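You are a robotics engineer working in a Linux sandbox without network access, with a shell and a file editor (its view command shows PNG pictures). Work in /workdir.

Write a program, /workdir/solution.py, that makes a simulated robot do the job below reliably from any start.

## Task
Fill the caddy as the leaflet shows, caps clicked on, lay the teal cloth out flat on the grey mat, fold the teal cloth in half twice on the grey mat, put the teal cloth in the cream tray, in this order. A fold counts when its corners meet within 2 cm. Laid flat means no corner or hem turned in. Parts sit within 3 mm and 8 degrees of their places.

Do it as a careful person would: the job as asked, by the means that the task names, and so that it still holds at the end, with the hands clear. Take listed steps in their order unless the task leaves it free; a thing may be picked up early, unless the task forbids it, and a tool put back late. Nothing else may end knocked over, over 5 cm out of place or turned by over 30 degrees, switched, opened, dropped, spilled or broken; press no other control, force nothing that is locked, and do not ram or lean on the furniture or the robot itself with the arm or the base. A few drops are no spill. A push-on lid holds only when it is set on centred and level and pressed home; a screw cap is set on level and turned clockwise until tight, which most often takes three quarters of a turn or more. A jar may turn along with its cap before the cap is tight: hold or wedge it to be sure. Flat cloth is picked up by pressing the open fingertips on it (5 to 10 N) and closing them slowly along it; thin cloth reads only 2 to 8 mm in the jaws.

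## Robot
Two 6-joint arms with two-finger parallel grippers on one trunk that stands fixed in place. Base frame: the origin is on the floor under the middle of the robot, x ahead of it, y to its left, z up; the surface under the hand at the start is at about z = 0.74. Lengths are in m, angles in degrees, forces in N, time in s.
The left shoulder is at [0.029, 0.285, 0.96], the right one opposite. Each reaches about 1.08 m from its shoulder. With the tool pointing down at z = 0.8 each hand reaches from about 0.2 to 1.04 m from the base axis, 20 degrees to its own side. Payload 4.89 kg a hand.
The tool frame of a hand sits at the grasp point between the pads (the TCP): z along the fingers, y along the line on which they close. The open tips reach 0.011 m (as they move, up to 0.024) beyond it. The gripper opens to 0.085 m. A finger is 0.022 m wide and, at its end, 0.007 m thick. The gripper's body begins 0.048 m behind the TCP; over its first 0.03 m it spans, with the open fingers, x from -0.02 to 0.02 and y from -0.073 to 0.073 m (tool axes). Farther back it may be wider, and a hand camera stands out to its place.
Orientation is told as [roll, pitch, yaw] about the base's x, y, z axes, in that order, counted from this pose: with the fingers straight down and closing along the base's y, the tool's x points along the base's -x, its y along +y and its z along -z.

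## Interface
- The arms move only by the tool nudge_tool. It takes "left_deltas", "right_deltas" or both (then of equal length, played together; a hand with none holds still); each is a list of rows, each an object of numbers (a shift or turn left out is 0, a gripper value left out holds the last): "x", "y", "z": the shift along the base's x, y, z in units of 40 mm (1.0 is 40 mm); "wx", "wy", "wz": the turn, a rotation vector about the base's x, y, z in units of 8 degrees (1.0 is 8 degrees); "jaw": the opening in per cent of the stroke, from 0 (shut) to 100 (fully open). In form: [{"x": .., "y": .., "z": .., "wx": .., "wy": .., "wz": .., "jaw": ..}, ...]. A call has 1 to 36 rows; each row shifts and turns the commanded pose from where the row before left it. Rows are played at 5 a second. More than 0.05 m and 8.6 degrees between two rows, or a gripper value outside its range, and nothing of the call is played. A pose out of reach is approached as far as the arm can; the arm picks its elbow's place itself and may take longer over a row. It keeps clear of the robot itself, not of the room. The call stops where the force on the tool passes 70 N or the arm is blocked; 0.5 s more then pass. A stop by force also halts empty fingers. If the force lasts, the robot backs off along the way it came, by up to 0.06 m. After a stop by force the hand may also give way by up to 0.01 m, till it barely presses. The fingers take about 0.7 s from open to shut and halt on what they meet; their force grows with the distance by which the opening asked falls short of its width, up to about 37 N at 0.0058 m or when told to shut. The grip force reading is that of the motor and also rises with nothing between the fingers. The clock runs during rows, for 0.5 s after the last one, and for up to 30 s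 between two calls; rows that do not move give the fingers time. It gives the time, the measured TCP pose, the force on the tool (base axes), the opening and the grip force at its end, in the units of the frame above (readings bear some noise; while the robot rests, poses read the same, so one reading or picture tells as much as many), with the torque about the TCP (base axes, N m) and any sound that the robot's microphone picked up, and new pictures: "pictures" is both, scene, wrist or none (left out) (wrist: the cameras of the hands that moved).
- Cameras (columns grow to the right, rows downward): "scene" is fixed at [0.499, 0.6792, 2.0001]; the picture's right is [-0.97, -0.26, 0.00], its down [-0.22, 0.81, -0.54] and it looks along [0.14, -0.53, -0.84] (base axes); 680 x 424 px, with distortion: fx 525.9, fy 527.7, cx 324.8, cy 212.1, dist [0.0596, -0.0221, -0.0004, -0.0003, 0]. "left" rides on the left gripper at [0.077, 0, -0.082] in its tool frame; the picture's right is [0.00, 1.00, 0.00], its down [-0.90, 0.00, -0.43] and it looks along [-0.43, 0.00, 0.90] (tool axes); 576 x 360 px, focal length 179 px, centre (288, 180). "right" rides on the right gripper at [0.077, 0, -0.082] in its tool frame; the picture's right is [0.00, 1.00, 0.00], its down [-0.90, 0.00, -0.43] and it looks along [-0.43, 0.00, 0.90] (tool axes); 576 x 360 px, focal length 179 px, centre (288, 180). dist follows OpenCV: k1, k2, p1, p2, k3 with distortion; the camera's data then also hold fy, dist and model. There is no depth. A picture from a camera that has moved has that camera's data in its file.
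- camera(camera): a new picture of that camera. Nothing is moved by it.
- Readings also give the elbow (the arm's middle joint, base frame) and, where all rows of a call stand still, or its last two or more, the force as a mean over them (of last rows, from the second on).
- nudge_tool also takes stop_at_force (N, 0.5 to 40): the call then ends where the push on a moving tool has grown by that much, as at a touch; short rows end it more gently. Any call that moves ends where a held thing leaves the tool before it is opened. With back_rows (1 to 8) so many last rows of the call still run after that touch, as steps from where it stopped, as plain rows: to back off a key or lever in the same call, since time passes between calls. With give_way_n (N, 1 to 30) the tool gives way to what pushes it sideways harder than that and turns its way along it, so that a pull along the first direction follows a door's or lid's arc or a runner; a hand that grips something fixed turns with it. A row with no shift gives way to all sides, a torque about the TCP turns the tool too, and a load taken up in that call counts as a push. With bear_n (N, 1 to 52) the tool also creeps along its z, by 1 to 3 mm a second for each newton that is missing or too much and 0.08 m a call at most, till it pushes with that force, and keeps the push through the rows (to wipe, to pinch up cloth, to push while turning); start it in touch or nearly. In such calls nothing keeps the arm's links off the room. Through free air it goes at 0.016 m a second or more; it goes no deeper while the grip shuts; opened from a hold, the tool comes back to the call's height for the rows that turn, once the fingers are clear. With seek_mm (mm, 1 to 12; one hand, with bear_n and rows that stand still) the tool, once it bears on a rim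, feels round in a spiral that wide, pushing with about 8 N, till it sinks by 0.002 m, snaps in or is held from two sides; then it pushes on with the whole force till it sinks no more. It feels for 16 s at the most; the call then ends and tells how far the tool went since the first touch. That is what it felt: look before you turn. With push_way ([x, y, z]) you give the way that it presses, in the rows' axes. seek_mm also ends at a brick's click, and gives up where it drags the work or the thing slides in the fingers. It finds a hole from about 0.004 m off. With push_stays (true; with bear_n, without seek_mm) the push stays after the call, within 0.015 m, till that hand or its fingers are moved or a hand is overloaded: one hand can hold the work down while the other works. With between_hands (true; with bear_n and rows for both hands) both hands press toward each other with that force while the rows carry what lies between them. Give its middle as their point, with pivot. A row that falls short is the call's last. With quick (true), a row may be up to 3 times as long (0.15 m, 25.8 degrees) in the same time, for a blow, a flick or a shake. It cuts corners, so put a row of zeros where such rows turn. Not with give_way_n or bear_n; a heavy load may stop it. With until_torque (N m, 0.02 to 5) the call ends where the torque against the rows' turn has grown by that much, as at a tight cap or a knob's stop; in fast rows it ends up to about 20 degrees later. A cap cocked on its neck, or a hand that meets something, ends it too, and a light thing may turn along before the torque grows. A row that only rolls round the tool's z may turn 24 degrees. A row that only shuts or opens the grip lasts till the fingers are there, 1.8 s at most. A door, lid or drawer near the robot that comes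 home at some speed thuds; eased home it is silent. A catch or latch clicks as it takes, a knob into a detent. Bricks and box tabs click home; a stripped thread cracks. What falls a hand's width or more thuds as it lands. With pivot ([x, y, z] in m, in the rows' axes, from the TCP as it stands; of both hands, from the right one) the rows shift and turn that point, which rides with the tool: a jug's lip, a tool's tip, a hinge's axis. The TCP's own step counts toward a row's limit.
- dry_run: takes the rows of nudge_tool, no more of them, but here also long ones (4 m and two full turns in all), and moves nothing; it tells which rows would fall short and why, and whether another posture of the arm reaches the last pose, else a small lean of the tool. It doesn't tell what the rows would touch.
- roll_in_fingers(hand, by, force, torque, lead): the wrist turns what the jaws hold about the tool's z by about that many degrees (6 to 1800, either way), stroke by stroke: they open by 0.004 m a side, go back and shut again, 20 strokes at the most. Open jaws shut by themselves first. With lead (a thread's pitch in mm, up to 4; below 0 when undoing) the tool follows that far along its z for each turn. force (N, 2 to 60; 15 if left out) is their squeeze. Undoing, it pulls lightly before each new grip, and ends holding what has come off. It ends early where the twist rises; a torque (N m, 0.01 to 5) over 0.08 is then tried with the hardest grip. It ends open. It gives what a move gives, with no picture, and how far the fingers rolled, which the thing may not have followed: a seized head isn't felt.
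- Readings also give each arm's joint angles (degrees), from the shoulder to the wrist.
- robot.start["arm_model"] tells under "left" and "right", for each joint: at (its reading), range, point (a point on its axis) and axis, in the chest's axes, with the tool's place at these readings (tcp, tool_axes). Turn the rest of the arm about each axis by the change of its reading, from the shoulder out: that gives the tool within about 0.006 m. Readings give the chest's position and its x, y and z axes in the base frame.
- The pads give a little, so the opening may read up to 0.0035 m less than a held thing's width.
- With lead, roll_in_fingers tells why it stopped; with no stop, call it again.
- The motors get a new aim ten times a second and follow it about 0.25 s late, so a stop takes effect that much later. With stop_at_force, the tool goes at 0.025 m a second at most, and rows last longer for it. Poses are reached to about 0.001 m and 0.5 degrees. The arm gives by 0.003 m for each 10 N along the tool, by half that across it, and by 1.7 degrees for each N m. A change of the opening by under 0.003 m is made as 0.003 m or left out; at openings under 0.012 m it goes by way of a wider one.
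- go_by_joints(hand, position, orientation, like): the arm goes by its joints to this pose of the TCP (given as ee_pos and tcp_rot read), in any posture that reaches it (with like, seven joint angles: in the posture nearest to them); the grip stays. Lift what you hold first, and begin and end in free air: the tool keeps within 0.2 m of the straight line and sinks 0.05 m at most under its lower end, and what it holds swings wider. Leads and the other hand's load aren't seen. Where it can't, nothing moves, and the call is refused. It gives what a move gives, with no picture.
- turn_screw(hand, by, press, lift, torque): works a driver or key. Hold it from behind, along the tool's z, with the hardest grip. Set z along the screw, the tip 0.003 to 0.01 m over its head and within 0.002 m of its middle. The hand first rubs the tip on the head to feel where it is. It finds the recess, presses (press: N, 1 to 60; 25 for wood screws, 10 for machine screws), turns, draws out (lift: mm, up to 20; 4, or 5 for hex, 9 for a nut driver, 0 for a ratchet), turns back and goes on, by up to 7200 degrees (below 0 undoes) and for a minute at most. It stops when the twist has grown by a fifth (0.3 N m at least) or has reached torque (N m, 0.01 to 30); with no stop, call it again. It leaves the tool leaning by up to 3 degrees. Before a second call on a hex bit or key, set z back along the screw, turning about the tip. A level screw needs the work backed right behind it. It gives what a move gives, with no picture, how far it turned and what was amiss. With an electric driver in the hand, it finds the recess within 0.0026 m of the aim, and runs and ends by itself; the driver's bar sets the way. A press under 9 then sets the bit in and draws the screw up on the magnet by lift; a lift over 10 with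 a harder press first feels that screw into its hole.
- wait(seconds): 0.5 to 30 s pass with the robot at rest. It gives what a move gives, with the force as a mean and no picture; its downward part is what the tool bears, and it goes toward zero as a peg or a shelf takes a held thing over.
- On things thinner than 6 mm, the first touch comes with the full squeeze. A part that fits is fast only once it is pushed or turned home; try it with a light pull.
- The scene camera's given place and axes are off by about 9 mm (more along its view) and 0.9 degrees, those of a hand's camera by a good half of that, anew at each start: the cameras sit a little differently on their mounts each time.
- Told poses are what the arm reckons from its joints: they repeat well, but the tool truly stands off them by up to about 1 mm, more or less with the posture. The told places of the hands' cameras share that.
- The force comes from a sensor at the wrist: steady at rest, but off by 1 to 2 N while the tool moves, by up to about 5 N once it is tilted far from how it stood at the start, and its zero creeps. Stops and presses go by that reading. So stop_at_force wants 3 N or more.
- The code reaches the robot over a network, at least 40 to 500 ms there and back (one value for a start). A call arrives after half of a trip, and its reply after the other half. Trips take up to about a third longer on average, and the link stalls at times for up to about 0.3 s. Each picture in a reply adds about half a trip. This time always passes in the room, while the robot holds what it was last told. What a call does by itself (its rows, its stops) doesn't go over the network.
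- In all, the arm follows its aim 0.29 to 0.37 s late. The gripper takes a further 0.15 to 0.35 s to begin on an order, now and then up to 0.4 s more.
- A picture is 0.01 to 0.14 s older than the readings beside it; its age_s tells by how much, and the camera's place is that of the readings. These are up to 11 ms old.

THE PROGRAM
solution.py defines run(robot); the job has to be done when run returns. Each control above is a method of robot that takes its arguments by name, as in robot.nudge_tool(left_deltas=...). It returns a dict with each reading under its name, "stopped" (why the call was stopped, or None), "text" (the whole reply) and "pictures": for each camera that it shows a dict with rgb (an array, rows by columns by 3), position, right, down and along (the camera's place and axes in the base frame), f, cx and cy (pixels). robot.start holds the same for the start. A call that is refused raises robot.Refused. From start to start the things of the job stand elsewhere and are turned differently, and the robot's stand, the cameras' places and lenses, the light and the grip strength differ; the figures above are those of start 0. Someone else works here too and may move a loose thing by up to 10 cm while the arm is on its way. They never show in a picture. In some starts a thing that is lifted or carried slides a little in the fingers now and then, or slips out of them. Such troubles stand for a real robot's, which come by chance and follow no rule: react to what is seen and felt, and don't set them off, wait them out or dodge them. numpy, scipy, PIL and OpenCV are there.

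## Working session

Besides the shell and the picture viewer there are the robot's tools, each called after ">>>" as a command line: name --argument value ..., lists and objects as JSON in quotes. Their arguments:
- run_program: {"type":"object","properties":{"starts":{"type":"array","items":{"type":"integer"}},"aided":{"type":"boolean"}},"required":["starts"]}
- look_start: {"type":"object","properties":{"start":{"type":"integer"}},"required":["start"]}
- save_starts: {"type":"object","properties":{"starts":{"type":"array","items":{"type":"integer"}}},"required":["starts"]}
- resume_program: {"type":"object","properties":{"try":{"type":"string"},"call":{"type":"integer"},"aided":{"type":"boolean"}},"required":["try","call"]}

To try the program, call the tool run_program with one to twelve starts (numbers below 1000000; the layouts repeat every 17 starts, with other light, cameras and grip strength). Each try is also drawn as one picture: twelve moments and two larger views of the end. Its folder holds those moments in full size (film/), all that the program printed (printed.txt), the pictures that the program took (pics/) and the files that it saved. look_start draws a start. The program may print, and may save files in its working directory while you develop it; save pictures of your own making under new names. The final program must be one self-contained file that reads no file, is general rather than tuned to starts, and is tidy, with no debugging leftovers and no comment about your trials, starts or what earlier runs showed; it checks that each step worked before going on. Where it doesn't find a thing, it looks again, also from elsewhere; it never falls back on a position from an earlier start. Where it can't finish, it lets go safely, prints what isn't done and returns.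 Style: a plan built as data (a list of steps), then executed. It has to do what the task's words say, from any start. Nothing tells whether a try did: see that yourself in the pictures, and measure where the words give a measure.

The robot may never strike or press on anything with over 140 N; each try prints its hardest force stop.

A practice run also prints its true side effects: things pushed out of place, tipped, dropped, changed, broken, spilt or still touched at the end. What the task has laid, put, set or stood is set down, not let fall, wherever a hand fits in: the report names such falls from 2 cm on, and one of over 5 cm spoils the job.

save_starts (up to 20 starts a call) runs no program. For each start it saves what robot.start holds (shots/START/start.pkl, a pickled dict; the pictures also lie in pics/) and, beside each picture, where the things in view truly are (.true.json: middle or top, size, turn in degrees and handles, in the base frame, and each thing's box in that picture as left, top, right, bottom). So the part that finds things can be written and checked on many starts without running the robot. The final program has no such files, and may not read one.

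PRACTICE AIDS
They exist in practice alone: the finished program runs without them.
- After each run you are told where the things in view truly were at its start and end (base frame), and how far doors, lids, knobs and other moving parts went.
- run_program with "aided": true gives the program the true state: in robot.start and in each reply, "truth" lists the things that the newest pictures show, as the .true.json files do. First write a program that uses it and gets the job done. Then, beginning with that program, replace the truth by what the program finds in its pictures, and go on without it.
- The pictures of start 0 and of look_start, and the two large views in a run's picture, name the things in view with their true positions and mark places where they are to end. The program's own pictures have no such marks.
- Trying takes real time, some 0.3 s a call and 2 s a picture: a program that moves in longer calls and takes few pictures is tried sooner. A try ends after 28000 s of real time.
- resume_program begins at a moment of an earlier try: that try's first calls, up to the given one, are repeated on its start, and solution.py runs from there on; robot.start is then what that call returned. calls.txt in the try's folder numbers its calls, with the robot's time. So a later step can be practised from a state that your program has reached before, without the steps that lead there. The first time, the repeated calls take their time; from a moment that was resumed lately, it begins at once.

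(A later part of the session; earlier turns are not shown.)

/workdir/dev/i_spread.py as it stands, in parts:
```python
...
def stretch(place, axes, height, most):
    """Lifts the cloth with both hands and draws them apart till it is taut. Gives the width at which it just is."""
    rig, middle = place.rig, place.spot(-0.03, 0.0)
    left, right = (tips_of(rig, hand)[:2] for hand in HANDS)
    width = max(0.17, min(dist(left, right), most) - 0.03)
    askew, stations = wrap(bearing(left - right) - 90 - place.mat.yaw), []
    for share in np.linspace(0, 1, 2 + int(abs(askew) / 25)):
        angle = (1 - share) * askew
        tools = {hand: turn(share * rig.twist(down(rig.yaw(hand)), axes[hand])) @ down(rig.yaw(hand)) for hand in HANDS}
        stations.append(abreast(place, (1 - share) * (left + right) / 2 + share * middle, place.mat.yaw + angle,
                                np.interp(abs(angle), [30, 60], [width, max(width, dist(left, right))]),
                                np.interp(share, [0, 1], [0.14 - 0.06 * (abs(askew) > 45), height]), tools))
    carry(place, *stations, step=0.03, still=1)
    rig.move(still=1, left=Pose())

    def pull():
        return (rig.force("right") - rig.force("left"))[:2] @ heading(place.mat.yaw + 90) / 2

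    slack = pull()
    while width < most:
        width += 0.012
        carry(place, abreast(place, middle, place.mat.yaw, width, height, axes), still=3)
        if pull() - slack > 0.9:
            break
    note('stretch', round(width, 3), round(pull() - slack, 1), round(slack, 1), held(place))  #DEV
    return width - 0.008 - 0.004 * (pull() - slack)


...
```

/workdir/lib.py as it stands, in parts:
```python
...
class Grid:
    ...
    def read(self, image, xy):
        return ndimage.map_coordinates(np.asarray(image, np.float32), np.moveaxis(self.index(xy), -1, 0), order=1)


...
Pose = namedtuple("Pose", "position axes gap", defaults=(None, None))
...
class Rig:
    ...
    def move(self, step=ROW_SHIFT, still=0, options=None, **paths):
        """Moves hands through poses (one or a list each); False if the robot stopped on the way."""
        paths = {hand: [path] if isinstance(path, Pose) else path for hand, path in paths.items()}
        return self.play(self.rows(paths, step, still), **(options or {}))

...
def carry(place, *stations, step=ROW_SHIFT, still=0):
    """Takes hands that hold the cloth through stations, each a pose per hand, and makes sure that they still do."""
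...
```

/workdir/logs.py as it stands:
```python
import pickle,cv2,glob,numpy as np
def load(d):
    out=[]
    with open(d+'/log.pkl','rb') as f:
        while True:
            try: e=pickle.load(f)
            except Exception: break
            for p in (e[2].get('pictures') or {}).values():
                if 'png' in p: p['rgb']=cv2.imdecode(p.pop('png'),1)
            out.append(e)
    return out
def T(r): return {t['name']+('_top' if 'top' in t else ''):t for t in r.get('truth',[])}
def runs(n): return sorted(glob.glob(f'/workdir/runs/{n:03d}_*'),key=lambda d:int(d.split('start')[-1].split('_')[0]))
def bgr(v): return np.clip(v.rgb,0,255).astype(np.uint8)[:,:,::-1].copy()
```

>>> run_program --starts '[34,35,36,37,38,39,41,42,43,44,45,46]' --aided true

```text
start 34: the program ran to its end; ended at 412 s after 257 calls; force stops 0; side effects: sc cloth is still touched; picture: runs/043_start34/film.png
truly, at the start (base frame, m): screen spray bottle middle [0.654, -0.381, 0.782], turned 124.0 degrees; alcohol bottle middle [0.73, -0.501, 0.777], turned -164.0 degrees; lens polish bottle middle [0.801, -0.609, 0.773], turned 133.0 degrees; swab tube middle [0.616, -0.477, 0.767], turned 176.0 degrees; air blower middle [0.594, -0.42, 0.781], turned 178.0 degrees; lens brush middle [0.623, -0.571, 0.775], turned 166.0 degrees; cleaning putty pot middle [0.713, -0.299, 0.761], turned -2.0 degrees; blue bottle cap middle [0.676, -0.571, 0.75], turned -111.0 degrees; red bottle cap middle [0.653, -0.274, 0.75], turned -124.0 degrees; green bottle cap middle [0.721, -0.375, 0.75], turned 146.0 degrees; teal cloth middle [0.644, 0.278, 0.756], its own corners [[0.587, 0.367, 0.769], [0.637, 0.315, 0.741], [0.737, 0.243, 0.741], [0.649, 0.371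, 0.741]], 27% lying open; grey mat top [0.783, -0.035, 0.742], turned -90.0 degrees; cream tray top [0.931, 0.306, 0.744], turned -95.0 degrees; cleaning caddy middle [0.866, -0.375, 0.75], turned -90.0 degrees; cream tray middle [0.931, 0.306, 0.751], turned -95.0 degrees
truly, at the end (base frame, m): lens brush middle [0.837, -0.402, 0.779], turned 165.0 degrees; cleaning putty pot middle [0.837, -0.453, 0.766], turned -3.0 degrees; red bottle cap middle [0.894, -0.374, 0.817], turned -128.0 degrees; teal cloth middle [0.754, -0.033, 0.94], its own corners [[0.708, -0.013, 0.819], [0.762, -0.174, 0.962], [0.783, -0.023, 0.827], [0.75, 0.105, 0.993]], 24% lying open; grey mat top [0.783, -0.035, 0.742], turned -90.0 degrees; cream tray top [0.931, 0.306, 0.744], turned -95.0 degrees; cleaning caddy middle [0.866, -0.375, 0.75], turned -90.0 degrees; leaflet middle [1.093, -0.217, 0.873], turned -102.0 degrees; cream tray middle [0.931, 0.306, 0.751], turned -95.0 degrees
CRASH  hand))
                           ~~~~~~~~~~~~~^^^^^^^^^^^^^
  File "solution.py", line 1491, in take_diagonal
    width = stretch(place, {each: down(rig.yaw(each)) for each in HANDS}, 0.25, DIAGONAL - 0.045)
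  File "solution.py", line 1512, in stretch
    rig.move(still=1, left=Pose())
                           ~~~~^^
TypeError: Pose.__new__() missing 1 required positional argument: 'position'

real 482

start 35: the program ran to its end; ended at 494 s after 331 calls; force stops 0; side effects: sc cloth is still touched; picture: runs/043_start35/film.png
truly, at the start (base frame, m): screen spray bottle middle [0.72, -0.309, 0.782], turned -141.0 degrees; alcohol bottle middle [0.753, -0.386, 0.777], turned 63.0 degrees; lens polish bottle middle [0.852, -0.617, 0.773], turned -88.0 degrees; swab tube middle [0.757, -0.55, 0.767], turned -73.0 degrees; air blower middle [0.771, -0.476, 0.781], turned 168.0 degrees; lens brush middle [0.827, -0.538, 0.775], turned 104.0 degrees; cleaning putty pot middle [0.82, -0.338, 0.761], turned -85.0 degrees; blue bottle cap middle [0.784, -0.614, 0.75], turned -25.0 degrees; red bottle cap middle [0.69, -0.569, 0.75], turned -149.0 degrees; green bottle cap middle [0.668, -0.312, 0.75], turned 175.0 degrees; teal cloth middle [0.767, 0.227, 0.765], its own corners [[0.713, 0.309, 0.766], [0.773, 0.249, 0.741], [0.869, 0.161, 0.745], [0.732, 0.287, 0.782]], 20% lying open; grey mat top [0.883, -0.085, 0.742], turned -90.0 degrees; cream tray top [1.049, 0.277, 0.744], turned -102.0 degrees
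truly, at the end (base frame, m): screen spray bottle middle [0.993, -0.365, 0.786], turned -141.0 degrees; alcohol bottle middle [0.994, -0.424, 0.781], turned 86.0 degrees; lens polish bottle middle [0.994, -0.484, 0.777], turned -89.0 degrees; swab tube middle [0.937, -0.344, 0.772], turned -73.0 degrees; air blower middle [0.938, -0.398, 0.786], turned 167.0 degrees; lens brush middle [0.936, -0.452, 0.779], turned 104.0 degrees; cleaning putty pot middle [0.938, -0.504, 0.766], turned -85.0 degrees; blue bottle cap middle [0.993, -0.365, 0.827], turned 5.0 degrees; teal cloth middle [0.831, -0.077, 0.922], its own corners [[0.881, -0.219, 0.978], [0.769, -0.095, 0.831], [0.881, 0.002, 1.005], [0.827, -0.073, 0.781]], 17% lying open; grey mat top [0.883, -0.085, 0.742], turned -90.0 degrees; cream tray top [1.049, 0.277, 0.744], turned -102.0 degrees; cleaning caddy middle [0.966, -0.425, 0.75], turned -90.0 degrees; leaflet middle [1.208, -0.147, 0.873], turned -88.0 degrees; cream tray middle [1.049, 0.277, 0.751], turned -102.0 degrees
the blue cap can't be clicked on
CRASH  hand))
                           ~~~~~~~~~~~~~^^^^^^^^^^^^^
  File "solution.py", line 1491, in take_diagonal
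    width = stretch(place, {each: down(rig.yaw(each)) for each in HANDS}, 0.25, DIAGONAL - 0.045)
  File "solution.py", line 1512, in stretch
    rig.move(still=1, left=Pose())
                           ~~~~^^
TypeError: Pose.__new__() missing 1 required positional argument: 'position'

real 594

start 36: the program ran to its end; ended at 423 s after 259 calls; force stops 0; side effects: sc cloth is still touched; picture: runs/043_start36/film.png
truly, at the start (base frame, m): screen spray bottle middle [0.646, -0.407, 0.782], turned -18.0 degrees; alcohol bottle middle [0.717, -0.392, 0.777], turned 152.0 degrees; lens polish bottle middle [0.716, -0.291, 0.773], turned -61.0 degrees; swab tube middle [0.741, -0.191, 0.767], turned 85.0 degrees; air blower middle [0.65, -0.312, 0.781], turned 30.0 degrees; lens brush middle [0.824, -0.183, 0.775], turned -124.0 degrees; cleaning putty pot middle [0.663, -0.192, 0.761], turned 73.0 degrees; blue bottle cap middle [0.902, -0.496, 0.75], turned -165.0 degrees; red bottle cap middle [0.752, -0.46, 0.75], turned 34.0 degrees; green bottle cap middle [0.803, -0.252, 0.75], turned -170.0 degrees; teal cloth middle [0.736, 0.402, 0.758], its own corners [[0.654, 0.459, 0.766], [0.722, 0.438, 0.741], [0.812, 0.331, 0.742], [0.713, 0.489, 0.744]], 23% lying open; grey mat top [0.833, 0.065, 0.742], turned -90.0 degrees; cream tray top [0.995, 0.4, 0.744], turned -98.0 degrees; cleaning caddy middle [0.916, -0.275, 0.75], turned -90.0 degrees
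truly, at the end (base frame, m): screen spray bottle middle [0.944, -0.214, 0.786], turned -17.0 degrees; alcohol bottle middle [0.944, -0.275, 0.781], turned 153.0 degrees; swab tube middle [0.888, -0.195, 0.772], turned 84.0 degrees; air blower middle [0.888, -0.247, 0.786], turned 34.0 degrees; lens brush middle [0.887, -0.302, 0.779], turned -124.0 degrees; cleaning putty pot middle [0.887, -0.354, 0.766], turned 73.0 degrees; blue bottle cap middle [0.944, -0.214, 0.827], turned -165.0 degrees; red bottle cap middle [0.944, -0.275, 0.817], turned 35.0 degrees; green bottle cap middle [0.944, -0.335, 0.809], turned 163.0 degrees; teal cloth middle [0.804, 0.074, 0.939], its own corners [[0.772, 0.088, 0.805], [0.809, -0.064, 0.965], [0.817, 0.107, 0.833], [0.772, 0.176, 0.958]], 23% lying open; grey mat top [0.833, 0.065, 0.742], turned -90.0 degrees; cream tray top [0.995, 0.4, 0.744], turned -98.0 degrees; cleaning caddy middle [0.916, -0.275, 0.75], turned -90.0 degrees; cream tray middle [0.995, 0.4, 0.751], turned -98.0 degrees; leaflet middle [1.16, -0.184, 0.873], turned -91.0 degrees
CRASH  hand))
                           ~~~~~~~~~~~~~^^^^^^^^^^^^^
  File "solution.py", line 1491, in take_diagonal
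    width = stretch(place, {each: down(rig.yaw(each)) for each in HANDS}, 0.25, DIAGONAL - 0.045)
  File "solution.py", line 1512, in stretch
    rig.move(still=1, left=Pose())
                           ~~~~^^
TypeError: Pose.__new__() missing 1 required positional argument: 'position'

real 515

start 37: the program ran to its end; ended at 61 s after 45 calls; force stops 0; side effects: none; picture: runs/043_start37/film.png
truly, at the start (base frame, m): screen spray bottle middle [0.772, -0.375, 0.782], turned 143.0 degrees; alcohol bottle middle [0.736, -0.279, 0.777], turned 78.0 degrees; lens polish bottle middle [0.691, -0.362, 0.773], turned 37.0 degrees; swab tube middle [0.892, -0.569, 0.767], turned -48.0 degrees; air blower middle [0.727, -0.447, 0.781], turned -86.0 degrees; lens brush middle [0.683, -0.307, 0.775], turned -26.0 degrees; cleaning putty pot middle [0.629, -0.23, 0.761], turned 98.0 degrees; blue bottle cap middle [0.744, -0.524, 0.75], turned -5.0 degrees; red bottle cap middle [0.817, -0.449, 0.75], turned 125.0 degrees; green bottle cap middle [0.637, -0.335, 0.75], turned -133.0 degrees; teal cloth middle [0.73, 0.28, 0.765], its own corners [[0.668, 0.359, 0.746], [0.735, 0.299, 0.741], [0.822, 0.249, 0.742], [0.703, 0.343, 0.765]], 18% lying open; grey mat top [0.833, -0.035, 0.742], turned -90.0 degrees; cream tray top [1.031, 0.293, 0.744], turned -89.0 degrees
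truly, at the end (base frame, m): screen spray bottle middle [0.772, -0.375, 0.782], turned 143.0 degrees; alcohol bottle middle [0.736, -0.279, 0.777], turned 78.0 degrees; lens polish bottle middle [0.691, -0.362, 0.773], turned 37.0 degrees; swab tube middle [0.892, -0.569, 0.767], turned -48.0 degrees; air blower middle [0.727, -0.447, 0.781], turned -86.0 degrees; lens brush middle [0.683, -0.307, 0.775], turned -26.0 degrees; cleaning putty pot middle [0.629, -0.23, 0.761], turned 98.0 degrees; blue bottle cap middle [0.744, -0.524, 0.75], turned -5.0 degrees; red bottle cap middle [0.817, -0.449, 0.75], turned 125.0 degrees; green bottle cap middle [0.637, -0.335, 0.75], turned -133.0 degrees; teal cloth middle [0.73, 0.28, 0.765], its own corners [[0.668, 0.359, 0.746], [0.735, 0.299, 0.741], [0.822, 0.249, 0.742], [0.703, 0.343, 0.765]], 18% lying open; grey mat top [0.833, -0.035, 0.742], turned -90.0 degrees; cream tray top [1.031, 0.293, 0.744], turned -89.0 degrees; cleaning caddy middle [0.916, -0.375, 0.75], turned -90.0 degrees; cream tray middle [1.031, 0.293, 0.751], turned -89.0 degrees
CRASH Traceback (most recent call last):
  File "solution.py", line 2073, in run
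    try: _run(SPY)
         ~~~~^^^^^
  File "solution.py", line 2015, in run
    get_bearings(place)
    ~~~~~~~~~~~~^^^^^^^
  File "solution.py", line 777, in get_bearings
    raise Failed("the hand cameras can't be lined up on the mat")
<run_path>.Failed: the hand cameras can't be lined up on the mat

real 55

start 38: the program ran to its end; ended at 472 s after 293 calls; force stops 0; side effects: sc cloth is still touched; picture: runs/043_start38/film.png
truly, at the start (base frame, m): screen spray bottle middle [0.605, -0.544, 0.782], turned -16.0 degrees; alcohol bottle middle [0.644, -0.381, 0.777], turned 86.0 degrees; lens polish bottle middle [0.634, -0.454, 0.773], turned 63.0 degrees; swab tube middle [0.633, -0.329, 0.767], turned 48.0 degrees; air blower middle [0.554, -0.341, 0.781], turned 177.0 degrees; lens brush middle [0.701, -0.357, 0.775], turned -13.0 degrees; cleaning putty pot middle [0.705, -0.259, 0.761], turned 42.0 degrees; blue bottle cap middle [0.798, -0.481, 0.75], turned -111.0 degrees; red bottle cap middle [0.539, -0.264, 0.75], turned -1.0 degrees; green bottle cap middle [0.638, -0.216, 0.75], turned 46.0 degrees; teal cloth middle [0.581, 0.278, 0.766], its own corners [[0.528, 0.359, 0.77], [0.591, 0.319, 0.741], [0.659, 0.253, 0.744], [0.553, 0.341, 0.765]], 18% lying open; grey mat top [0.733, 0.015, 0.742], turned -90.0 degrees; cream tray top [0.863, 0.361, 0.744], turned -89.0 degrees; cleaning caddy middle [0.816, -0.325, 0.75], turned -90.0 degrees; cream tray middle [0.863, 0.361, 0.751], turned -89.0 degrees
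truly, at the end (base frame, m): screen spray bottle middle [0.843, -0.264, 0.786], turned -16.0 degrees; alcohol bottle middle [0.844, -0.324, 0.781], turned 19.0 degrees; lens polish bottle middle [0.844, -0.385, 0.777], turned 33.0 degrees; swab tube middle [0.787, -0.244, 0.772], turned 48.0 degrees; air blower middle [0.787, -0.298, 0.786], turned 177.0 degrees; lens brush middle [0.787, -0.352, 0.779], turned -13.0 degrees; cleaning putty pot middle [0.788, -0.404, 0.766], turned 43.0 degrees; blue bottle cap middle [0.843, -0.264, 0.827], turned -119.0 degrees; red bottle cap middle [0.844, -0.324, 0.817], turned 37.0 degrees; green bottle cap middle [0.844, -0.385, 0.809], turned 46.0 degrees; teal cloth middle [0.692, 0.019, 0.93], its own corners [[0.709, -0.141, 0.97], [0.636, 0.009, 0.824], [0.722, 0.157, 0.994], [0.713, 0.017, 0.821]], 23% lying open; grey mat top [0.733, 0.015, 0.742], turned -90.0 degrees; cream tray top [0.863, 0.361, 0.744], turned -89.0 degrees; cleaning caddy middle [0.816, -0.325, 0.75], turned -90.0 degrees; cream tray middle [0.863, 0.361, 0.751], turned -89.0 degrees; leaflet middle [1.028, -0.244, 0.873], turned -98.0 degrees
CRASH  hand))
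                           ~~~~~~~~~~~~~^^^^^^^^^^^^^
  File "solution.py", line 1491, in take_diagonal
    width = stretch(place, {each: down(rig.yaw(each)) for each in HANDS}, 0.25, DIAGONAL - 0.045)
  File "solution.py", line 1512, in stretch
    rig.move(still=1, left=Pose())
                           ~~~~^^
TypeError: Pose.__new__() missing 1 required positional argument: 'position'

real 693

start 39: the program ran to its end; ended at 511 s after 275 calls; force stops 0; side effects: sc cloth is still touched; picture: runs/043_start39/film.png
truly, at the start (base frame, m): screen spray bottle middle [0.743, -0.333, 0.782], turned 13.0 degrees; alcohol bottle middle [0.811, -0.322, 0.777], turned 167.0 degrees; lens polish bottle middle [0.717, -0.506, 0.773], turned -28.0 degrees; swab tube middle [0.867, -0.52, 0.767], turned 122.0 degrees; air blower middle [0.781, -0.56, 0.781], turned 139.0 degrees; lens brush middle [0.755, -0.389, 0.775], turned -7.0 degrees; cleaning putty pot middle [0.656, -0.282, 0.761], turned -2.0 degrees; blue bottle cap middle [0.652, -0.392, 0.75], turned -123.0 degrees; red bottle cap middle [0.647, -0.466, 0.75], turned -33.0 degrees; green bottle cap middle [0.824, -0.263, 0.75], turned -74.0 degrees; teal cloth middle [0.689, 0.223, 0.764], its own corners [[0.62, 0.293, 0.744], [0.69, 0.248, 0.741], [0.764, 0.205, 0.741], [0.67, 0.3, 0.76]], 19% lying open; grey mat top [0.833, -0.035, 0.742], turned -90.0 degrees; cream tray top [1.012, 0.296, 0.744], turned -83.0 degrees; cleaning caddy middle [0.916, -0.375, 0.75], turned -90.0 degrees
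truly, at the end (base frame, m): screen spray bottle middle [0.946, -0.315, 0.786], turned 41.0 degrees; alcohol bottle middle [0.945, -0.375, 0.781], turned 166.0 degrees; swab tube middle [0.89, -0.295, 0.772], turned 108.0 degrees; air blower middle [0.889, -0.347, 0.786], turned 138.0 degrees; lens brush middle [0.888, -0.402, 0.779], turned -8.0 degrees; cleaning putty pot middle [0.888, -0.454, 0.766], turned -3.0 degrees; teal cloth middle [0.796, -0.015, 0.93], its own corners [[0.806, -0.169, 0.97], [0.839, -0.036, 0.794], [0.806, 0.082, 0.947], [0.785, 0.03, 0.824]], 21% lying open; grey mat top [0.833, -0.035, 0.742], turned -90.0 degrees; cream tray top [1.012, 0.296, 0.744], turned -83.0 degrees; cleaning caddy middle [0.918, -0.375, 0.75], turned -91.0 degrees; leaflet middle [1.141, -0.193, 0.873], turned -94.0 degrees; cream tray middle [1.012, 0.296, 0.751], turned -83.0 degrees
CRASH  hand))
                           ~~~~~~~~~~~~~^^^^^^^^^^^^^
  File "solution.py", line 1491, in take_diagonal
    width = stretch(place, {each: down(rig.yaw(each)) for each in HANDS}, 0.25, DIAGONAL - 0.045)
  File "solution.py", line 1512, in stretch
    rig.move(still=1, left=Pose())
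                           ~~~~^^
TypeError: Pose.__new__() missing 1 required positional argument: 'position'

real 599

start 41: the program ran to its end; ended at 481 s after 282 calls; force stops 0; side effects: sc cloth is still touched; picture: runs/043_start41/film.png
truly, at the start (base frame, m): screen spray bottle middle [0.615, -0.354, 0.782], turned -11.0 degrees; alcohol bottle middle [0.666, -0.18, 0.777], turned 173.0 degrees; lens polish bottle middle [0.626, -0.241, 0.773], turned 179.0 degrees; swab tube middle [0.533, -0.264, 0.767], turned -130.0 degrees; air blower middle [0.706, -0.242, 0.781], turned 11.0 degrees; lens brush middle [0.672, -0.406, 0.775], turned -35.0 degrees; cleaning putty pot middle [0.598, -0.175, 0.761], turned -55.0 degrees; blue bottle cap middle [0.645, -0.291, 0.75], turned -116.0 degrees; red bottle cap middle [0.551, -0.386, 0.75], turned -134.0 degrees; green bottle cap middle [0.708, -0.36, 0.75], turned 160.0 degrees; teal cloth middle [0.618, 0.364, 0.759], its own corners [[0.577, 0.454, 0.775], [0.615, 0.402, 0.741], [0.693, 0.324, 0.741], [0.624, 0.435, 0.76]], 24% lying open; grey mat top [0.733, 0.065, 0.742], turned -90.0 degrees; cream tray top [0.875, 0.391, 0.744], turned -86.0 degrees; cleaning caddy middle [0.816, -0.275, 0.75], turned -90.0 degrees; cream tray middle [0.875, 0.391, 0.751], turned -86.0 degrees
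truly, at the end (base frame, m): alcohol bottle middle [0.844, -0.275, 0.781], turned 173.0 degrees; air blower middle [0.787, -0.249, 0.786], turned 11.0 degrees; lens brush middle [0.786, -0.302, 0.779], turned -35.0 degrees; cleaning putty pot middle [0.787, -0.354, 0.766], turned -55.0 degrees; red bottle cap middle [0.844, -0.275, 0.817], turned -135.0 degrees; teal cloth middle [0.7, 0.061, 0.931], its own corners [[0.696, 0.06, 0.804], [0.698, -0.08, 0.964], [0.732, 0.074, 0.816], [0.689, 0.191, 0.976]], 22% lying open; grey mat top [0.733, 0.065, 0.742], turned -90.0 degrees; cream tray top [0.875, 0.391, 0.744], turned -86.0 degrees; cleaning caddy middle [0.816, -0.275, 0.75], turned -90.0 degrees; cream tray middle [0.875, 0.391, 0.751], turned -86.0 degrees; leaflet middle [1.044, -0.097, 0.873], turned -100.0 degrees
the lens brush is not to be seen
CRASH  hand))
                           ~~~~~~~~~~~~~^^^^^^^^^^^^^
  File "solution.py", line 1491, in take_diagonal
    width = stretch(place, {each: down(rig.yaw(each)) for each in HANDS}, 0.25, DIAGONAL - 0.045)
  File "solution.py", line 1512, in stretch
    rig.move(still=1, left=Pose())
                           ~~~~^^
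TypeError: Pose.__new__() missing 1 required positional argument: 'position'

real 549

start 42: the program ran to its end; ended at 492 s after 277 calls; force stops 0; side effects: sc cloth is still touched; picture: runs/043_start42/film.png
truly, at the start (base frame, m): screen spray bottle middle [0.785, -0.343, 0.782], turned -62.0 degrees; alcohol bottle middle [0.856, -0.514, 0.777], turned 78.0 degrees; lens polish bottle middle [0.646, -0.267, 0.773], turned -85.0 degrees; swab tube middle [0.712, -0.507, 0.767], turned 25.0 degrees; air blower middle [0.697, -0.333, 0.781], turned 85.0 degrees; lens brush middle [0.766, -0.425, 0.775], turned 35.0 degrees; cleaning putty pot middle [0.773, -0.256, 0.761], turned 165.0 degrees; blue bottle cap middle [0.628, -0.136, 0.75], turned -42.0 degrees; red bottle cap middle [0.638, -0.411, 0.75], turned -86.0 degrees; green bottle cap middle [0.777, -0.557, 0.75], turned 3.0 degrees; teal cloth middle [0.698, 0.256, 0.763], its own corners [[0.655, 0.339, 0.751], [0.707, 0.288, 0.741], [0.795, 0.211, 0.746], [0.652, 0.33, 0.761]], 21% lying open; grey mat top [0.833, 0.015, 0.742], turned -90.0 degrees; cream tray top [0.995, 0.37, 0.744], turned -91.0 degrees; cleaning caddy middle [0.916, -0.325, 0.75], turned -90.0 degrees
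truly, at the end (base frame, m): screen spray bottle middle [0.944, -0.265, 0.786], turned -61.0 degrees; alcohol bottle middle [0.944, -0.325, 0.781], turned 78.0 degrees; lens polish bottle middle [0.943, -0.384, 0.777], turned -84.0 degrees; swab tube middle [0.888, -0.244, 0.772], turned 25.0 degrees; air blower middle [0.888, -0.297, 0.786], turned 84.0 degrees; lens brush middle [0.886, -0.351, 0.779], turned 34.0 degrees; blue bottle cap middle [0.944, -0.265, 0.827], turned -43.0 degrees; red bottle cap middle [0.944, -0.325, 0.817], turned -86.0 degrees; teal cloth middle [0.807, 0.017, 0.937], its own corners [[0.784, 0.036, 0.801], [0.781, -0.113, 0.989], [0.845, 0.005, 0.833], [0.796, 0.134, 0.962]], 25% lying open; grey mat top [0.833, 0.015, 0.742], turned -90.0 degrees; cream tray top [0.995, 0.37, 0.744], turned -91.0 degrees; cleaning caddy middle [0.916, -0.325, 0.75], turned -90.0 degrees; cream tray middle [0.995, 0.37, 0.751], turned -91.0 degrees; leaflet middle [1.178, -0.079, 0.873], turned -92.0 degrees
CRASH  hand))
                           ~~~~~~~~~~~~~^^^^^^^^^^^^^
  File "solution.py", line 1491, in take_diagonal
    width = stretch(place, {each: down(rig.yaw(each)) for each in HANDS}, 0.25, DIAGONAL - 0.045)
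  File "solution.py", line 1512, in stretch
    rig.move(still=1, left=Pose())
                           ~~~~^^
TypeError: Pose.__new__() missing 1 required positional argument: 'position'

real 683

start 43: the program ran to its end; ended at 431 s after 255 calls; force stops 0; side effects: sc cloth is still touched; picture: runs/043_start43/film.png
truly, at the start (base frame, m): screen spray bottle middle [0.751, -0.272, 0.782], turned -121.0 degrees; alcohol bottle middle [0.712, -0.367, 0.777], turned 155.0 degrees; lens polish bottle middle [0.605, -0.204, 0.773], turned 103.0 degrees; swab tube middle [0.634, -0.461, 0.767], turned 117.0 degrees; air blower middle [0.828, -0.5, 0.781], turned 37.0 degrees; lens brush middle [0.622, -0.34, 0.775], turned 50.0 degrees; cleaning putty pot middle [0.659, -0.265, 0.761], turned -142.0 degrees; blue bottle cap middle [0.733, -0.207, 0.75], turned 71.0 degrees; red bottle cap middle [0.677, -0.196, 0.75], turned -13.0 degrees; green bottle cap middle [0.776, -0.369, 0.75], turned -93.0 degrees; teal cloth middle [0.647, 0.339, 0.765], its own corners [[0.576, 0.415, 0.757], [0.645, 0.382, 0.741], [0.709, 0.347, 0.741], [0.615, 0.407, 0.779]], 17% lying open; grey mat top [0.783, 0.065, 0.742], turned -90.0 degrees; cream tray top [0.999, 0.407, 0.744], turned -116.0 degrees
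truly, at the end (base frame, m): screen spray bottle middle [0.894, -0.214, 0.786], turned -121.0 degrees; alcohol bottle middle [0.894, -0.274, 0.781], turned 156.0 degrees; lens polish bottle middle [0.893, -0.334, 0.777], turned 104.0 degrees; swab tube middle [0.838, -0.193, 0.772], turned 117.0 degrees; air blower middle [0.837, -0.247, 0.786], turned 39.0 degrees; lens brush middle [0.836, -0.302, 0.779], turned 50.0 degrees; cleaning putty pot middle [0.838, -0.353, 0.766], turned -150.0 degrees; blue bottle cap middle [0.894, -0.214, 0.827], turned 73.0 degrees; red bottle cap middle [0.894, -0.274, 0.817], turned -44.0 degrees; green bottle cap middle [0.893, -0.334, 0.809], turned -93.0 degrees; teal cloth middle [0.747, 0.047, 0.961], its own corners [[0.75, -0.068, 0.966], [0.788, -0.042, 1.026], [0.755, 0.156, 0.914], [0.742, 0.124, 0.864]], 19% lying open; grey mat top [0.783, 0.065, 0.742], turned -90.0 degrees; cream tray top [0.999, 0.407, 0.744], turned -116.0 degrees; cleaning caddy middle [0.866, -0.275, 0.75], turned -90.0 degrees; leaflet middle [1.086, -0.177, 0.873], turned -101.0 degrees; cream tray middle [0.999, 0.407, 0.751], turned -116.0 degrees
CRASH  hand))
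                           ~~~~~~~~~~~~~^^^^^^^^^^^^^
  File "solution.py", line 1491, in take_diagonal
    width = stretch(place, {each: down(rig.yaw(each)) for each in HANDS}, 0.25, DIAGONAL - 0.045)
  File "solution.py", line 1512, in stretch
    rig.move(still=1, left=Pose())
                           ~~~~^^
TypeError: Pose.__new__() missing 1 required positional argument: 'position'

real 520

start 44: the program ran to its end; ended at 528 s after 312 calls; force stops 0; side effects: sc cloth is still touched; picture: runs/043_start44/film.png
truly, at the start (base frame, m): screen spray bottle middle [0.743, -0.485, 0.782], turned 3.0 degrees; alcohol bottle middle [0.676, -0.164, 0.777], turned -158.0 degrees; lens polish bottle middle [0.702, -0.32, 0.773], turned 51.0 degrees; swab tube middle [0.689, -0.421, 0.767], turned 135.0 degrees; air blower middle [0.522, -0.279, 0.781], turned -37.0 degrees; lens brush middle [0.606, -0.316, 0.775], turned 105.0 degrees; cleaning putty pot middle [0.595, -0.215, 0.761], turned -142.0 degrees; blue bottle cap middle [0.599, -0.396, 0.75], turned -140.0 degrees; red bottle cap middle [0.542, -0.376, 0.75], turned 25.0 degrees; green bottle cap middle [0.581, -0.151, 0.75], turned -156.0 degrees; teal cloth middle [0.611, 0.397, 0.763], its own corners [[0.529, 0.444, 0.763], [0.61, 0.407, 0.741], [0.708, 0.412, 0.744], [0.563, 0.446, 0.756]], 20% lying open; grey mat top [0.733, 0.065, 0.742], turned -90.0 degrees; cream tray top [0.98, 0.383, 0.744], turned -105.0 degrees; cleaning caddy middle [0.816, -0.275, 0.75], turned -90.0 degrees
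truly, at the end (base frame, m): screen spray bottle middle [0.839, -0.213, 0.786], turned 3.0 degrees; alcohol bottle middle [0.84, -0.274, 0.781], turned -157.0 degrees; lens polish bottle middle [0.842, -0.334, 0.777], turned 52.0 degrees; swab tube middle [0.783, -0.194, 0.772], turned 136.0 degrees; air blower middle [0.784, -0.248, 0.786], turned -37.0 degrees; lens brush middle [0.784, -0.302, 0.779], turned 106.0 degrees; cleaning putty pot middle [0.785, -0.354, 0.766], turned -141.0 degrees; blue bottle cap middle [0.839, -0.213, 0.827], turned -133.0 degrees; red bottle cap middle [0.84, -0.274, 0.817], turned 31.0 degrees; teal cloth middle [0.709, 0.064, 0.926], its own corners [[0.701, -0.086, 0.953], [0.677, -0.011, 0.984], [0.681, 0.221, 0.978], [0.706, 0.093, 0.781]], 21% lying open; grey mat top [0.733, 0.065, 0.742], turned -90.0 degrees; cream tray top [0.98, 0.383, 0.744], turned -105.0 degrees; cleaning caddy middle [0.813, -0.274, 0.75], turned -89.0 degrees; leaflet middle [1.079, -0.157, 0.873], turned -90.0 degrees; cream tray middle [0.98, 0.383, 0.751], turned -105.0 degrees
CRASH  hand))
                           ~~~~~~~~~~~~~^^^^^^^^^^^^^
  File "solution.py", line 1491, in take_diagonal
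    width = stretch(place, {each: down(rig.yaw(each)) for each in HANDS}, 0.25, DIAGONAL - 0.045)
  File "solution.py", line 1512, in stretch
    rig.move(still=1, left=Pose())
                           ~~~~^^
TypeError: Pose.__new__() missing 1 required positional argument: 'position'

real 738

start 45: the program ran to its end; ended at 463 s after 293 calls; force stops 0; side effects: sc cloth is still touched; picture: runs/043_start45/film.png
truly, at the start (base frame, m): screen spray bottle middle [0.699, -0.586, 0.782], turned -35.0 degrees; alcohol bottle middle [0.651, -0.313, 0.777], turned 171.0 degrees; lens polish bottle middle [0.716, -0.274, 0.773], turned -83.0 degrees; swab tube middle [0.742, -0.364, 0.767], turned -75.0 degrees; air blower middle [0.689, -0.46, 0.781], turned -130.0 degrees; lens brush middle [0.581, -0.342, 0.775], turned -168.0 degrees; cleaning putty pot middle [0.6, -0.249, 0.761], turned -60.0 degrees; blue bottle cap middle [0.681, -0.382, 0.75], turned 131.0 degrees; red bottle cap middle [0.637, -0.562, 0.75], turned -72.0 degrees; green bottle cap middle [0.745, -0.528, 0.75], turned 98.0 degrees; teal cloth middle [0.676, 0.227, 0.757], its own corners [[0.62, 0.321, 0.756], [0.665, 0.268, 0.741], [0.751, 0.183, 0.741], [0.668, 0.302, 0.758]], 26% lying open; grey mat top [0.783, -0.035, 0.742], turned -90.0 degrees; cream tray top [0.943, 0.331, 0.744], turned -80.0 degrees; cleaning caddy middle [0.866, -0.375, 0.75], turned -90.0 degrees
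truly, at the end (base frame, m): screen spray bottle middle [0.894, -0.316, 0.786], turned -36.0 degrees; alcohol bottle middle [0.893, -0.376, 0.781], turned 171.0 degrees; lens polish bottle middle [0.893, -0.436, 0.777], turned -81.0 degrees; swab tube middle [0.837, -0.295, 0.772], turned -74.0 degrees; air blower middle [0.838, -0.349, 0.786], turned -130.0 degrees; lens brush middle [0.836, -0.403, 0.779], turned -167.0 degrees; cleaning putty pot middle [0.837, -0.455, 0.766], turned -60.0 degrees; blue bottle cap middle [0.894, -0.316, 0.827], turned 77.0 degrees; red bottle cap middle [0.893, -0.376, 0.817], turned -72.0 degrees; green bottle cap middle [0.893, -0.436, 0.809], turned 102.0 degrees; teal cloth middle [0.748, -0.042, 0.965], its own corners [[0.72, 0.061, 0.942], [0.772, -0.144, 0.962], [0.79, -0.137, 0.908], [0.768, 0.09, 1.009]], 25% lying open; grey mat top [0.783, -0.035, 0.742], turned -90.0 degrees; cream tray top [0.943, 0.331, 0.744], turned -80.0 degrees; cleaning caddy middle [0.866, -0.375, 0.75], turned -90.0 degrees; leaflet middle [1.117, -0.259, 0.873], turned -87.0 degrees; cream tray middle [0.943, 0.331, 0.751], turned -80.0 degrees
CRASH  hand))
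                           ~~~~~~~~~~~~~^^^^^^^^^^^^^
  File "solution.py", line 1491, in take_diagonal
    width = stretch(place, {each: down(rig.yaw(each)) for each in HANDS}, 0.25, DIAGONAL - 0.045)
  File "solution.py", line 1512, in stretch
    rig.move(still=1, left=Pose())
                           ~~~~^^
TypeError: Pose.__new__() missing 1 required positional argument: 'position'

real 642

start 46: the program ran to its end; ended at 430 s after 277 calls; force stops 0; side effects: sc cloth is still touched; picture: runs/043_start46/film.png
truly, at the start (base frame, m): screen spray bottle middle [0.728, -0.409, 0.782], turned 172.0 degrees; alcohol bottle middle [0.74, -0.166, 0.777], turned -139.0 degrees; lens polish bottle middle [0.574, -0.242, 0.773], turned -117.0 degrees; swab tube middle [0.606, -0.501, 0.767], turned -85.0 degrees; air blower middle [0.876, -0.454, 0.781], turned -71.0 degrees; lens brush middle [0.579, -0.025, 0.775], turned 119.0 degrees; cleaning putty pot middle [0.631, -0.217, 0.761], turned 17.0 degrees; blue bottle cap middle [0.642, -0.291, 0.75], turned -170.0 degrees; red bottle cap middle [0.665, -0.375, 0.75], turned 179.0 degrees; green bottle cap middle [0.711, -0.305, 0.75], turned 47.0 degrees; teal cloth middle [0.636, 0.337, 0.758], its own corners [[0.553, 0.402, 0.742], [0.619, 0.356, 0.741], [0.725, 0.313, 0.741], [0.572, 0.396, 0.756]], 21% lying open; grey mat top [0.783, 0.065, 0.742], turned -90.0 degrees; cream tray top [0.974, 0.402, 0.744], turned -107.0 degrees; cleaning caddy middle [0.866, -0.275, 0.75], turned -90.0 degrees
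truly, at the end (base frame, m): screen spray bottle middle [0.893, -0.214, 0.786], turned 171.0 degrees; alcohol bottle middle [0.894, -0.274, 0.781], turned -138.0 degrees; lens polish bottle middle [0.894, -0.335, 0.777], turned -117.0 degrees; swab tube middle [0.838, -0.193, 0.772], turned -86.0 degrees; air blower middle [0.838, -0.248, 0.786], turned -72.0 degrees; lens brush middle [0.836, -0.301, 0.779], turned 119.0 degrees; cleaning putty pot middle [0.838, -0.354, 0.766], turned 17.0 degrees; blue bottle cap middle [0.893, -0.214, 0.827], turned -133.0 degrees; red bottle cap middle [0.894, -0.274, 0.817], turned 179.0 degrees; green bottle cap middle [0.894, -0.335, 0.809], turned 47.0 degrees; teal cloth middle [0.759, 0.095, 0.937], its own corners [[0.769, -0.058, 0.965], [0.747, 0.086, 0.776], [0.7, 0.164, 0.922], [0.817, 0.158, 0.932]], 21% lying open; grey mat top [0.783, 0.065, 0.742], turned -90.0 degrees; cream tray top [0.974, 0.402, 0.744], turned -107.0 degrees; cleaning caddy middle [0.866, -0.275, 0.75], turned -90.0 degrees; leaflet middle [1.077, -0.188, 0.873], turned -101.0 degrees; cream tray middle [0.974, 0.402, 0.751], turned -107.0 degrees
CRASH  hand))
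                           ~~~~~~~~~~~~~^^^^^^^^^^^^^
  File "solution.py", line 1491, in take_diagonal
    width = stretch(place, {each: down(rig.yaw(each)) for each in HANDS}, 0.25, DIAGONAL - 0.045)
  File "solution.py", line 1512, in stretch
    rig.move(still=1, left=Pose())
                           ~~~~^^
TypeError: Pose.__new__() missing 1 required positional argument: 'position'

real 622
```

```bash
cd /workdir && python3 - <<'EOF'
p='dev/i_spread.py'; s=open(p).read()
s=s.replace("    carry(place, *stations, step=0.03, still=1)\n    rig.move(still=1, left=Pose())\n","    carry(place, *stations, step=0.03, still=2)\n")
open(p,'w').write(s)
EOF
cat n.sh; for s in 34 35 36 38 39 41 42 43 44 45 46; do echo "$s: $(grep -c '^# [0-9]* pick' runs/043_start$s/log.txt) picks; $(grep -E '^# [0-9]* (SLIP|SNAG|FAILED|DONE)' runs/043_start$s/log.txt | cut -c3-60 | tr '\n' ';')"; done; ./n.sh 043 35 'pick|hover|sits|press|neck|SNAG|seat|over|SLIP' 130 | sed -n '1,60p' | tail -42
```

```text
#!/bin/bash
# n.sh run start regex [width]
grep -E "^# [0-9]+ ($3)" runs/$1_start$2/log.txt | sed -E 's/np.float64//g; s/array//g; s/ +/ /g; s/\[ /[/g; s/([0-9]\.[0-9]{4})[0-9]+/\1/g; s/^# //' | cut -c1-${4:-170}
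34: 10 picks; 229 DONE caddy 351.4;
35: 18 picks; 227 FAILED the blue cap can't be clicked on;303 DONE caddy 434.8;
36: 10 picks; 231 DONE caddy 358.5;
38: 10 picks; 229 DONE caddy 342.5;
39: 11 picks; 222 SNAG [-0.2174 -0.3356 12.6001];247 DONE caddy 444.1;
41: 10 picks; 254 FAILED the lens brush is not to be seen;254 DONE caddy 414.9;
42: 10 picks; 231 DONE caddy 390.0;
43: 10 picks; 227 DONE caddy 367.5;
44: 12 picks; 223 SNAG [-0.1705  0.3674 12.4019];248 DONE caddy 388.7;
45: 10 picks; 229 DONE caddy 328.7;
46: 10 picks; 231 DONE caddy 336.6;
97 over [-0.3023 0.2745] 258
100 seat [0.5673 -0.5098 0.3906]
101 press 18 1
107 sits green cap [-0.6834 0.9631] 0.89 ([0.994, -0.484, 0.809], 0, 0.799)
109 neck [1.1149 0.7535] 0.89 [1. 0.1]
111 pick red cap 0.0 [0.6898 -0.5691 0.74 ] 0.93 [-0.2 -0.1]
113 hover [0.0125 -0.2457 0. ] 0.96
121 over [-0.2252 -0.0319] 252
124 seat [0.2811 -0.0908 1.1994]
125 press 18 1
131 sits red cap [0.2692 0.2948] 0.89 ([0.994, -0.424, 0.817], 0, 0.807)
133 neck [-0.3474 0.6684] 0.91 [0.7 -0.1]
135 pick blue cap -30.0 [0.784 -0.6141 0.74 ] 0.97 [0. -0.1]
137 hover [-0.404 0.0935 0. ] 0.95
145 over [-0.5668 -0.1221] 254
148 seat [-0.8974 0.2824 1.2997]
149 press 18 1
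155 sits blue cap [-1.1679 0.4245] 0.0 ([0.993, -0.364, 0.827], 0, 0.817)
157 neck [-0.3545 0.8311] 0.69 [-0.1 -0.1]
167 pick blue cap 15.0 [1.0328 -0.3474 0.74 ] 0.8 [39.8 16.6]
169 hover [-12.2714 2.848 0. ] 0.8
172 neck [-0.3773 0.9363] 0.69 [-0.1 -0. ]
174 pick blue cap 22.5 [1.024 -0.3441 0.74 ] 0.8 [31. 19.9]
176 hover [-12.9162 -3.8896 0. ] 0.27
179 neck [-0.3441 0.8356] 0.69 [-0.1 -0.1]
181 pick blue cap -90.0 [1.0019 -0.3637 0.74 ] 0.54 [8.9 0.3]
191 pick blue cap 15.0 [1.0333 -0.3481 0.74 ] 0.81 [40.3 15.9]
193 hover [0.2584 -0.7905 0. ] 0.8
198 neck [0.1348 0.1429] 0.67 [0.4 0.2]
200 pick blue cap 22.5 [1.0257 -0.3448 0.74 ] 0.8 [32.7 20.2]
202 hover [-13.0137 -3.9542 0. ] 0.27
205 neck [0.2041 0.0542] 0.69 [0.5 0.1]
207 pick blue cap -90.0 [1.0039 -0.3635 0.74 ] 0.52 [10.9 1.5]
217 pick blue cap 15.0 [1.0329 -0.349 0.74 ] 0.8 [39.9 16. ]
219 hover [-11.4467 3.6393 0. ] 0.8
222 neck [0.1251 0.1767] 0.69 [0.4 0.2]
224 pick blue cap 22.5 [1.0253 -0.3443 0.74 ] 0.8 [32.3 20.7]
226 hover [-13.0462 -3.9428 0. ] 0.27
229 pick putty pot 0.0 [0.8198 -0.3376 0.74 ] 0.95 [-0.2 0.4]
231 hover [0.8102 -0.4947 0. ] 0.93
238 over [-0.2485 0.6647] 205
241 seat [0.0416 0.5954 0.6002]
```

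```bash
cd /workdir && ./n.sh 043 41 'pick|hover|sits|SNAG|seat|over|SLIP|survey' 130 | tail -12; for s in 39 44; do ./n.sh 043 $s 'pick|hover|sits|SNAG|seat|over|SLIP|sag' 170 | grep -A12 'pick lens brush'; done; grep -h 'sits' runs/043_*/log.txt | grep '^#' | sed -E 's/^# [0-9]+ sits //; s/\[ +/[/' | awk '{n=$1" "$2; for(i=1;i<=NF;i++) if($i ~ /\]$/){q=$(i+1); break}; a[n]=a[n]" "q} END{for(k in a) print k, a[k]}'; grep -h 'pick lens brush' runs/043_*/log.txt | cut -c1-120
```

```text
196 hover [0.5354 -0.8331 0. ] 0.9
203 over [0.1829 0.0741] 179
206 seat [0.4743 0.1853 0.3986]
211 sits swab tube [0.3542 0.4531] 0.78 ([0.788, -0.194, 0.772], 0, 0.745)
213 pick lens brush 0.0 [0.6727 -0.4071 0.74 ] 0.91 [0.7 -1.1]
215 hover [0.2474 0.1571 0. ] 0.92
222 over [0.3796 0.2834] 121
225 seat [0.1174 0.0027 0.9006]
230 sits lens brush [-5.1268 1.6935] 0.59 ([0.786, -0.302, 0.779], 0, 0.745)
238 survey lens brush [0.7634 -0.2999] 0.11 [-22.6 2.1]
248 survey lens brush [0.7634 -0.2986] 0.13 [-22.6 3.4]
254 survey lens brush [1.0012 -0.0985] -0.08 [215.2 203.5]
230 pick lens brush 0.0 [0.7549 -0.3893 0.74 ] 0.93 [-0.1 -0.3]
232 hover [0.6051 -0.1933 0. ] 0.9
237 sag [0.94 0.94 0.93 0.91 0.88 0.84 0.8 0.77 0.73 0.69 0.66 0.62 0.59 0.55] (([0. , 0.2, 13.6]), 0)
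239 sag [0.86 0.85 0.83 0.81 0.8 0.78 0.75 0.73 0.7 0.68 0.66 0.64 0.62 0.59] (([0.3, 0.5, 13.2]), 1)
239 over [0.1836 0.2119] 108
242 seat [0.1487 -0.0714 0.6021]
247 sits lens brush [-2.6321 0.0652] 0.65 ([0.888, -0.402, 0.779], 0, 0.745)
231 pick lens brush 0.0 [0.6083 -0.3167 0.74 ] 0.9 [2.3 -0.7]
233 hover [0.1752 0.0817 0. ] 0.93
238 sag [0.95 0.95 0.94 0.91 0.87 0.83 0.79 0.76 0.72 0.68 0.64 0.6 0.57 0.53] (([1.5, 0.4, 13.1]), 0)
240 sag [0.88 0.87 0.85 0.83 0.81 0.79 0.76 0.74 0.72 0.69 0.66 0.64 0.61 0.59] (([1.1, 0. , 12.6]), 0)
240 over [0.7994 0.4329] 103
243 seat [0.2039 0.3003 0.7 ]
248 sits lens brush [-0.5271 1.7762] 0.63 ([0.784, -0.302, 0.779], 0, 0.745)
red cap  0.88 0.89 0.88 0.89 0.88 0.88 0.88 0.89 0.87 0.89 0.88
screen spray  0.88 0.93 0.9 0.89 0.89 0.88 0.9 0.89 0.89 0.89 0.89
swab tube  0.78 0.8 0.81 0.78 0.77 0.78 0.79 0.81 0.78 0.81 0.79
alcohol bottle  0.83 0.87 0.88 0.85 0.87 0.87 0.86 0.87 0.85 0.85 0.86
putty pot  0.85 0.91 0.86 0.88 0.91 0.86 0.9 0.88 0.87 0.85 0.87
green cap  0.87 0.89 0.88 0.87 0.88 0.87 0.88 0.88 0.87 0.88 0.88
lens brush  0.59 0.79 0.64 0.63 0.65 0.59 0.71 0.74 0.63 0.65 0.7
air blower  0.92 0.91 0.91 0.93 0.9 0.93 0.9 0.93 0.9 0.93 0.93
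lens polish  0.82 0.87 0.84 0.85 0.85 0.85 0.86 0.88 0.83 0.88 0.84
blue cap  0.91 0.0 0.91 0.9 0.9 0.91 0.91 0.9 0.9 0.91 0.9
# 212 pick lens brush 0.0 [ 0.6238 -0.5709  0.74  ] 0.92 [0.8 0.1]
# 286 pick lens brush 0.0 [ 0.8274 -0.5376  0.74  ] 0.91 [0.4 0.4]
# 214 pick lens brush 0.0 [ 0.8247 -0.1822  0.74  ] 0.91 [0.7 0.8]
# 212 pick lens brush 0.0 [ 0.7033 -0.3564  0.74  ] 0.92 [2.3 0.6]
# 230 pick lens brush 0.0 [ 0.7549 -0.3893  0.74  ] 0.93 [-0.1 -0.3]
# 213 pick lens brush 0.0 [ 0.6727 -0.4071  0.74  ] 0.91 [ 0.7 -1.1]
# 213 pick lens brush 0.0 [ 0.7673 -0.4248  0.74  ] 0.91 [1.3 0.2]
# 210 pick lens brush 0.0 [ 0.6233 -0.3394  0.74  ] 0.93 [1.3 0.6]
# 231 pick lens brush 0.0 [ 0.6083 -0.3167  0.74  ] 0.9 [ 2.3 -0.7]
# 212 pick lens brush 0.0 [ 0.5819 -0.3421  0.74  ] 0.9 [ 0.9 -0.1]
# 212 pick lens brush 0.0 [ 0.5795 -0.0246  0.74  ] 0.9 [0.5 0.4]
```

```bash
cd /workdir && cat t_br.py; cat t_cal.py | head -40; ls runs/043_start37 runs/043_start37/pics | head -30
```

```text
import logs,cv2,numpy as np,lib
from lib import *
def setup(d):
    L=logs.load(d)
    class Fake:
        start=L[0][2]; n=0
        def __getattr__(s,name):
            def call(**k):
                s.n+=1; return L[s.n][2]
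            return call
    lib.note=lambda *a:None
    place=Workplace(Fake()); get_bearings(place); return L,place
def view_of(L,place,i,h='right'):
    r=L[i][2]; j=i
    while h+'_finger_gap' not in L[j][2]: j-=1
    return View(r['pictures'][h],place.rig.cameras[h],L[j][2][h+'_finger_gap'])
if __name__=='__main__':
  ims=[]
  for s,idx in ((23,(220,222,218)),(24,(220,222,224,226))):
    L,place=setup(f'runs/042_start{s}'); thing=TOOLS[3]
    for i in range(16,len(L)):
        r=L[i][2]
        if not r.get('pictures') or 'lens brush' not in logs.T(r): continue
        v=view_of(L,place,i); foot=at(logs.T(r)['lens brush']['centre'],TABLE_Z)
        d=dist(foot,v.origin)
        if d>.3 or len(ims)>=(5 if s==23 else 10) or i%3: continue
        u,w=v.project(foot+.035*UP).astype(int)
        if not(30<u<540 and 30<w<330): continue
        im=cv2.resize(logs.bgr(v)[w-30:w+30,u-30:u+30],(240,240),interpolation=cv2.INTER_CUBIC)
        for z,rad in ((0,11),(39,11),(42,9),(62,10),(69,8)):
            pts=np.array([foot+at(heading(a)*rad/1000,z/1000) for a in range(0,360,20)])
            for p in (v.project(pts)-[u-30,w-30]+.5)*4: cv2.circle(im,tuple(p.astype(int)),1,(0,255,255))
        ims.append(im)
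  while len(ims)<10: ims.append(ims[0]*0)
  cv2.imwrite('v/a.png',np.vstack([np.hstack(ims[:5]),np.hstack(ims[5:10])]))
from lib import *
from logs import *
def setup(d):
    L=load(d)
    class R: start=L[0][2]
    rig=Rig(R)
    mat=find_mat([rig.view(n,p) for n,p in R.start['pictures'].items()])
    out={}
    for h in HANDS:
        vs=[rig.view(h,e[2]['pictures'][h]) for e in L[1:6]]
        m=calibrate(rig.cameras[h],vs,mat); out[h]=(vs,m,calibrate.fit)
    return L,rig,out
if __name__=='__main__':
  np.set_printoptions(precision=4,suppress=True,linewidth=150)
  for d in runs(6):
    L,rig,out=setup(d); t=T(L[0][2])
    for h in HANDS:
        vs,m,f=out[h]
        print(d[-7:],h,(m.centre-t['grey mat_top']['top'][:2])*1e3,round(m.yaw,3),round(f.x[9],4),len(f.fun),np.median(np.abs(f.fun)).round(3),np.sqrt(np.diag(np.linalg.inv(f.jac.T@f.jac)))[:3]*.15e3)
runs/043_start37:
calls.txt
film
film.png
log.pkl
log.txt
pics
printed.txt
solution.py

runs/043_start37/pics:
000_left.json
000_left.png
000_right.json
000_right.png
000_scene.json
000_scene.png
002_left.json
002_left.png
003_right.json
003_right.png
006_left.json
006_left.png
007_right.json
007_right.png
009_left.json
009_left.png
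010_right.json
010_right.png
013_left.json
```

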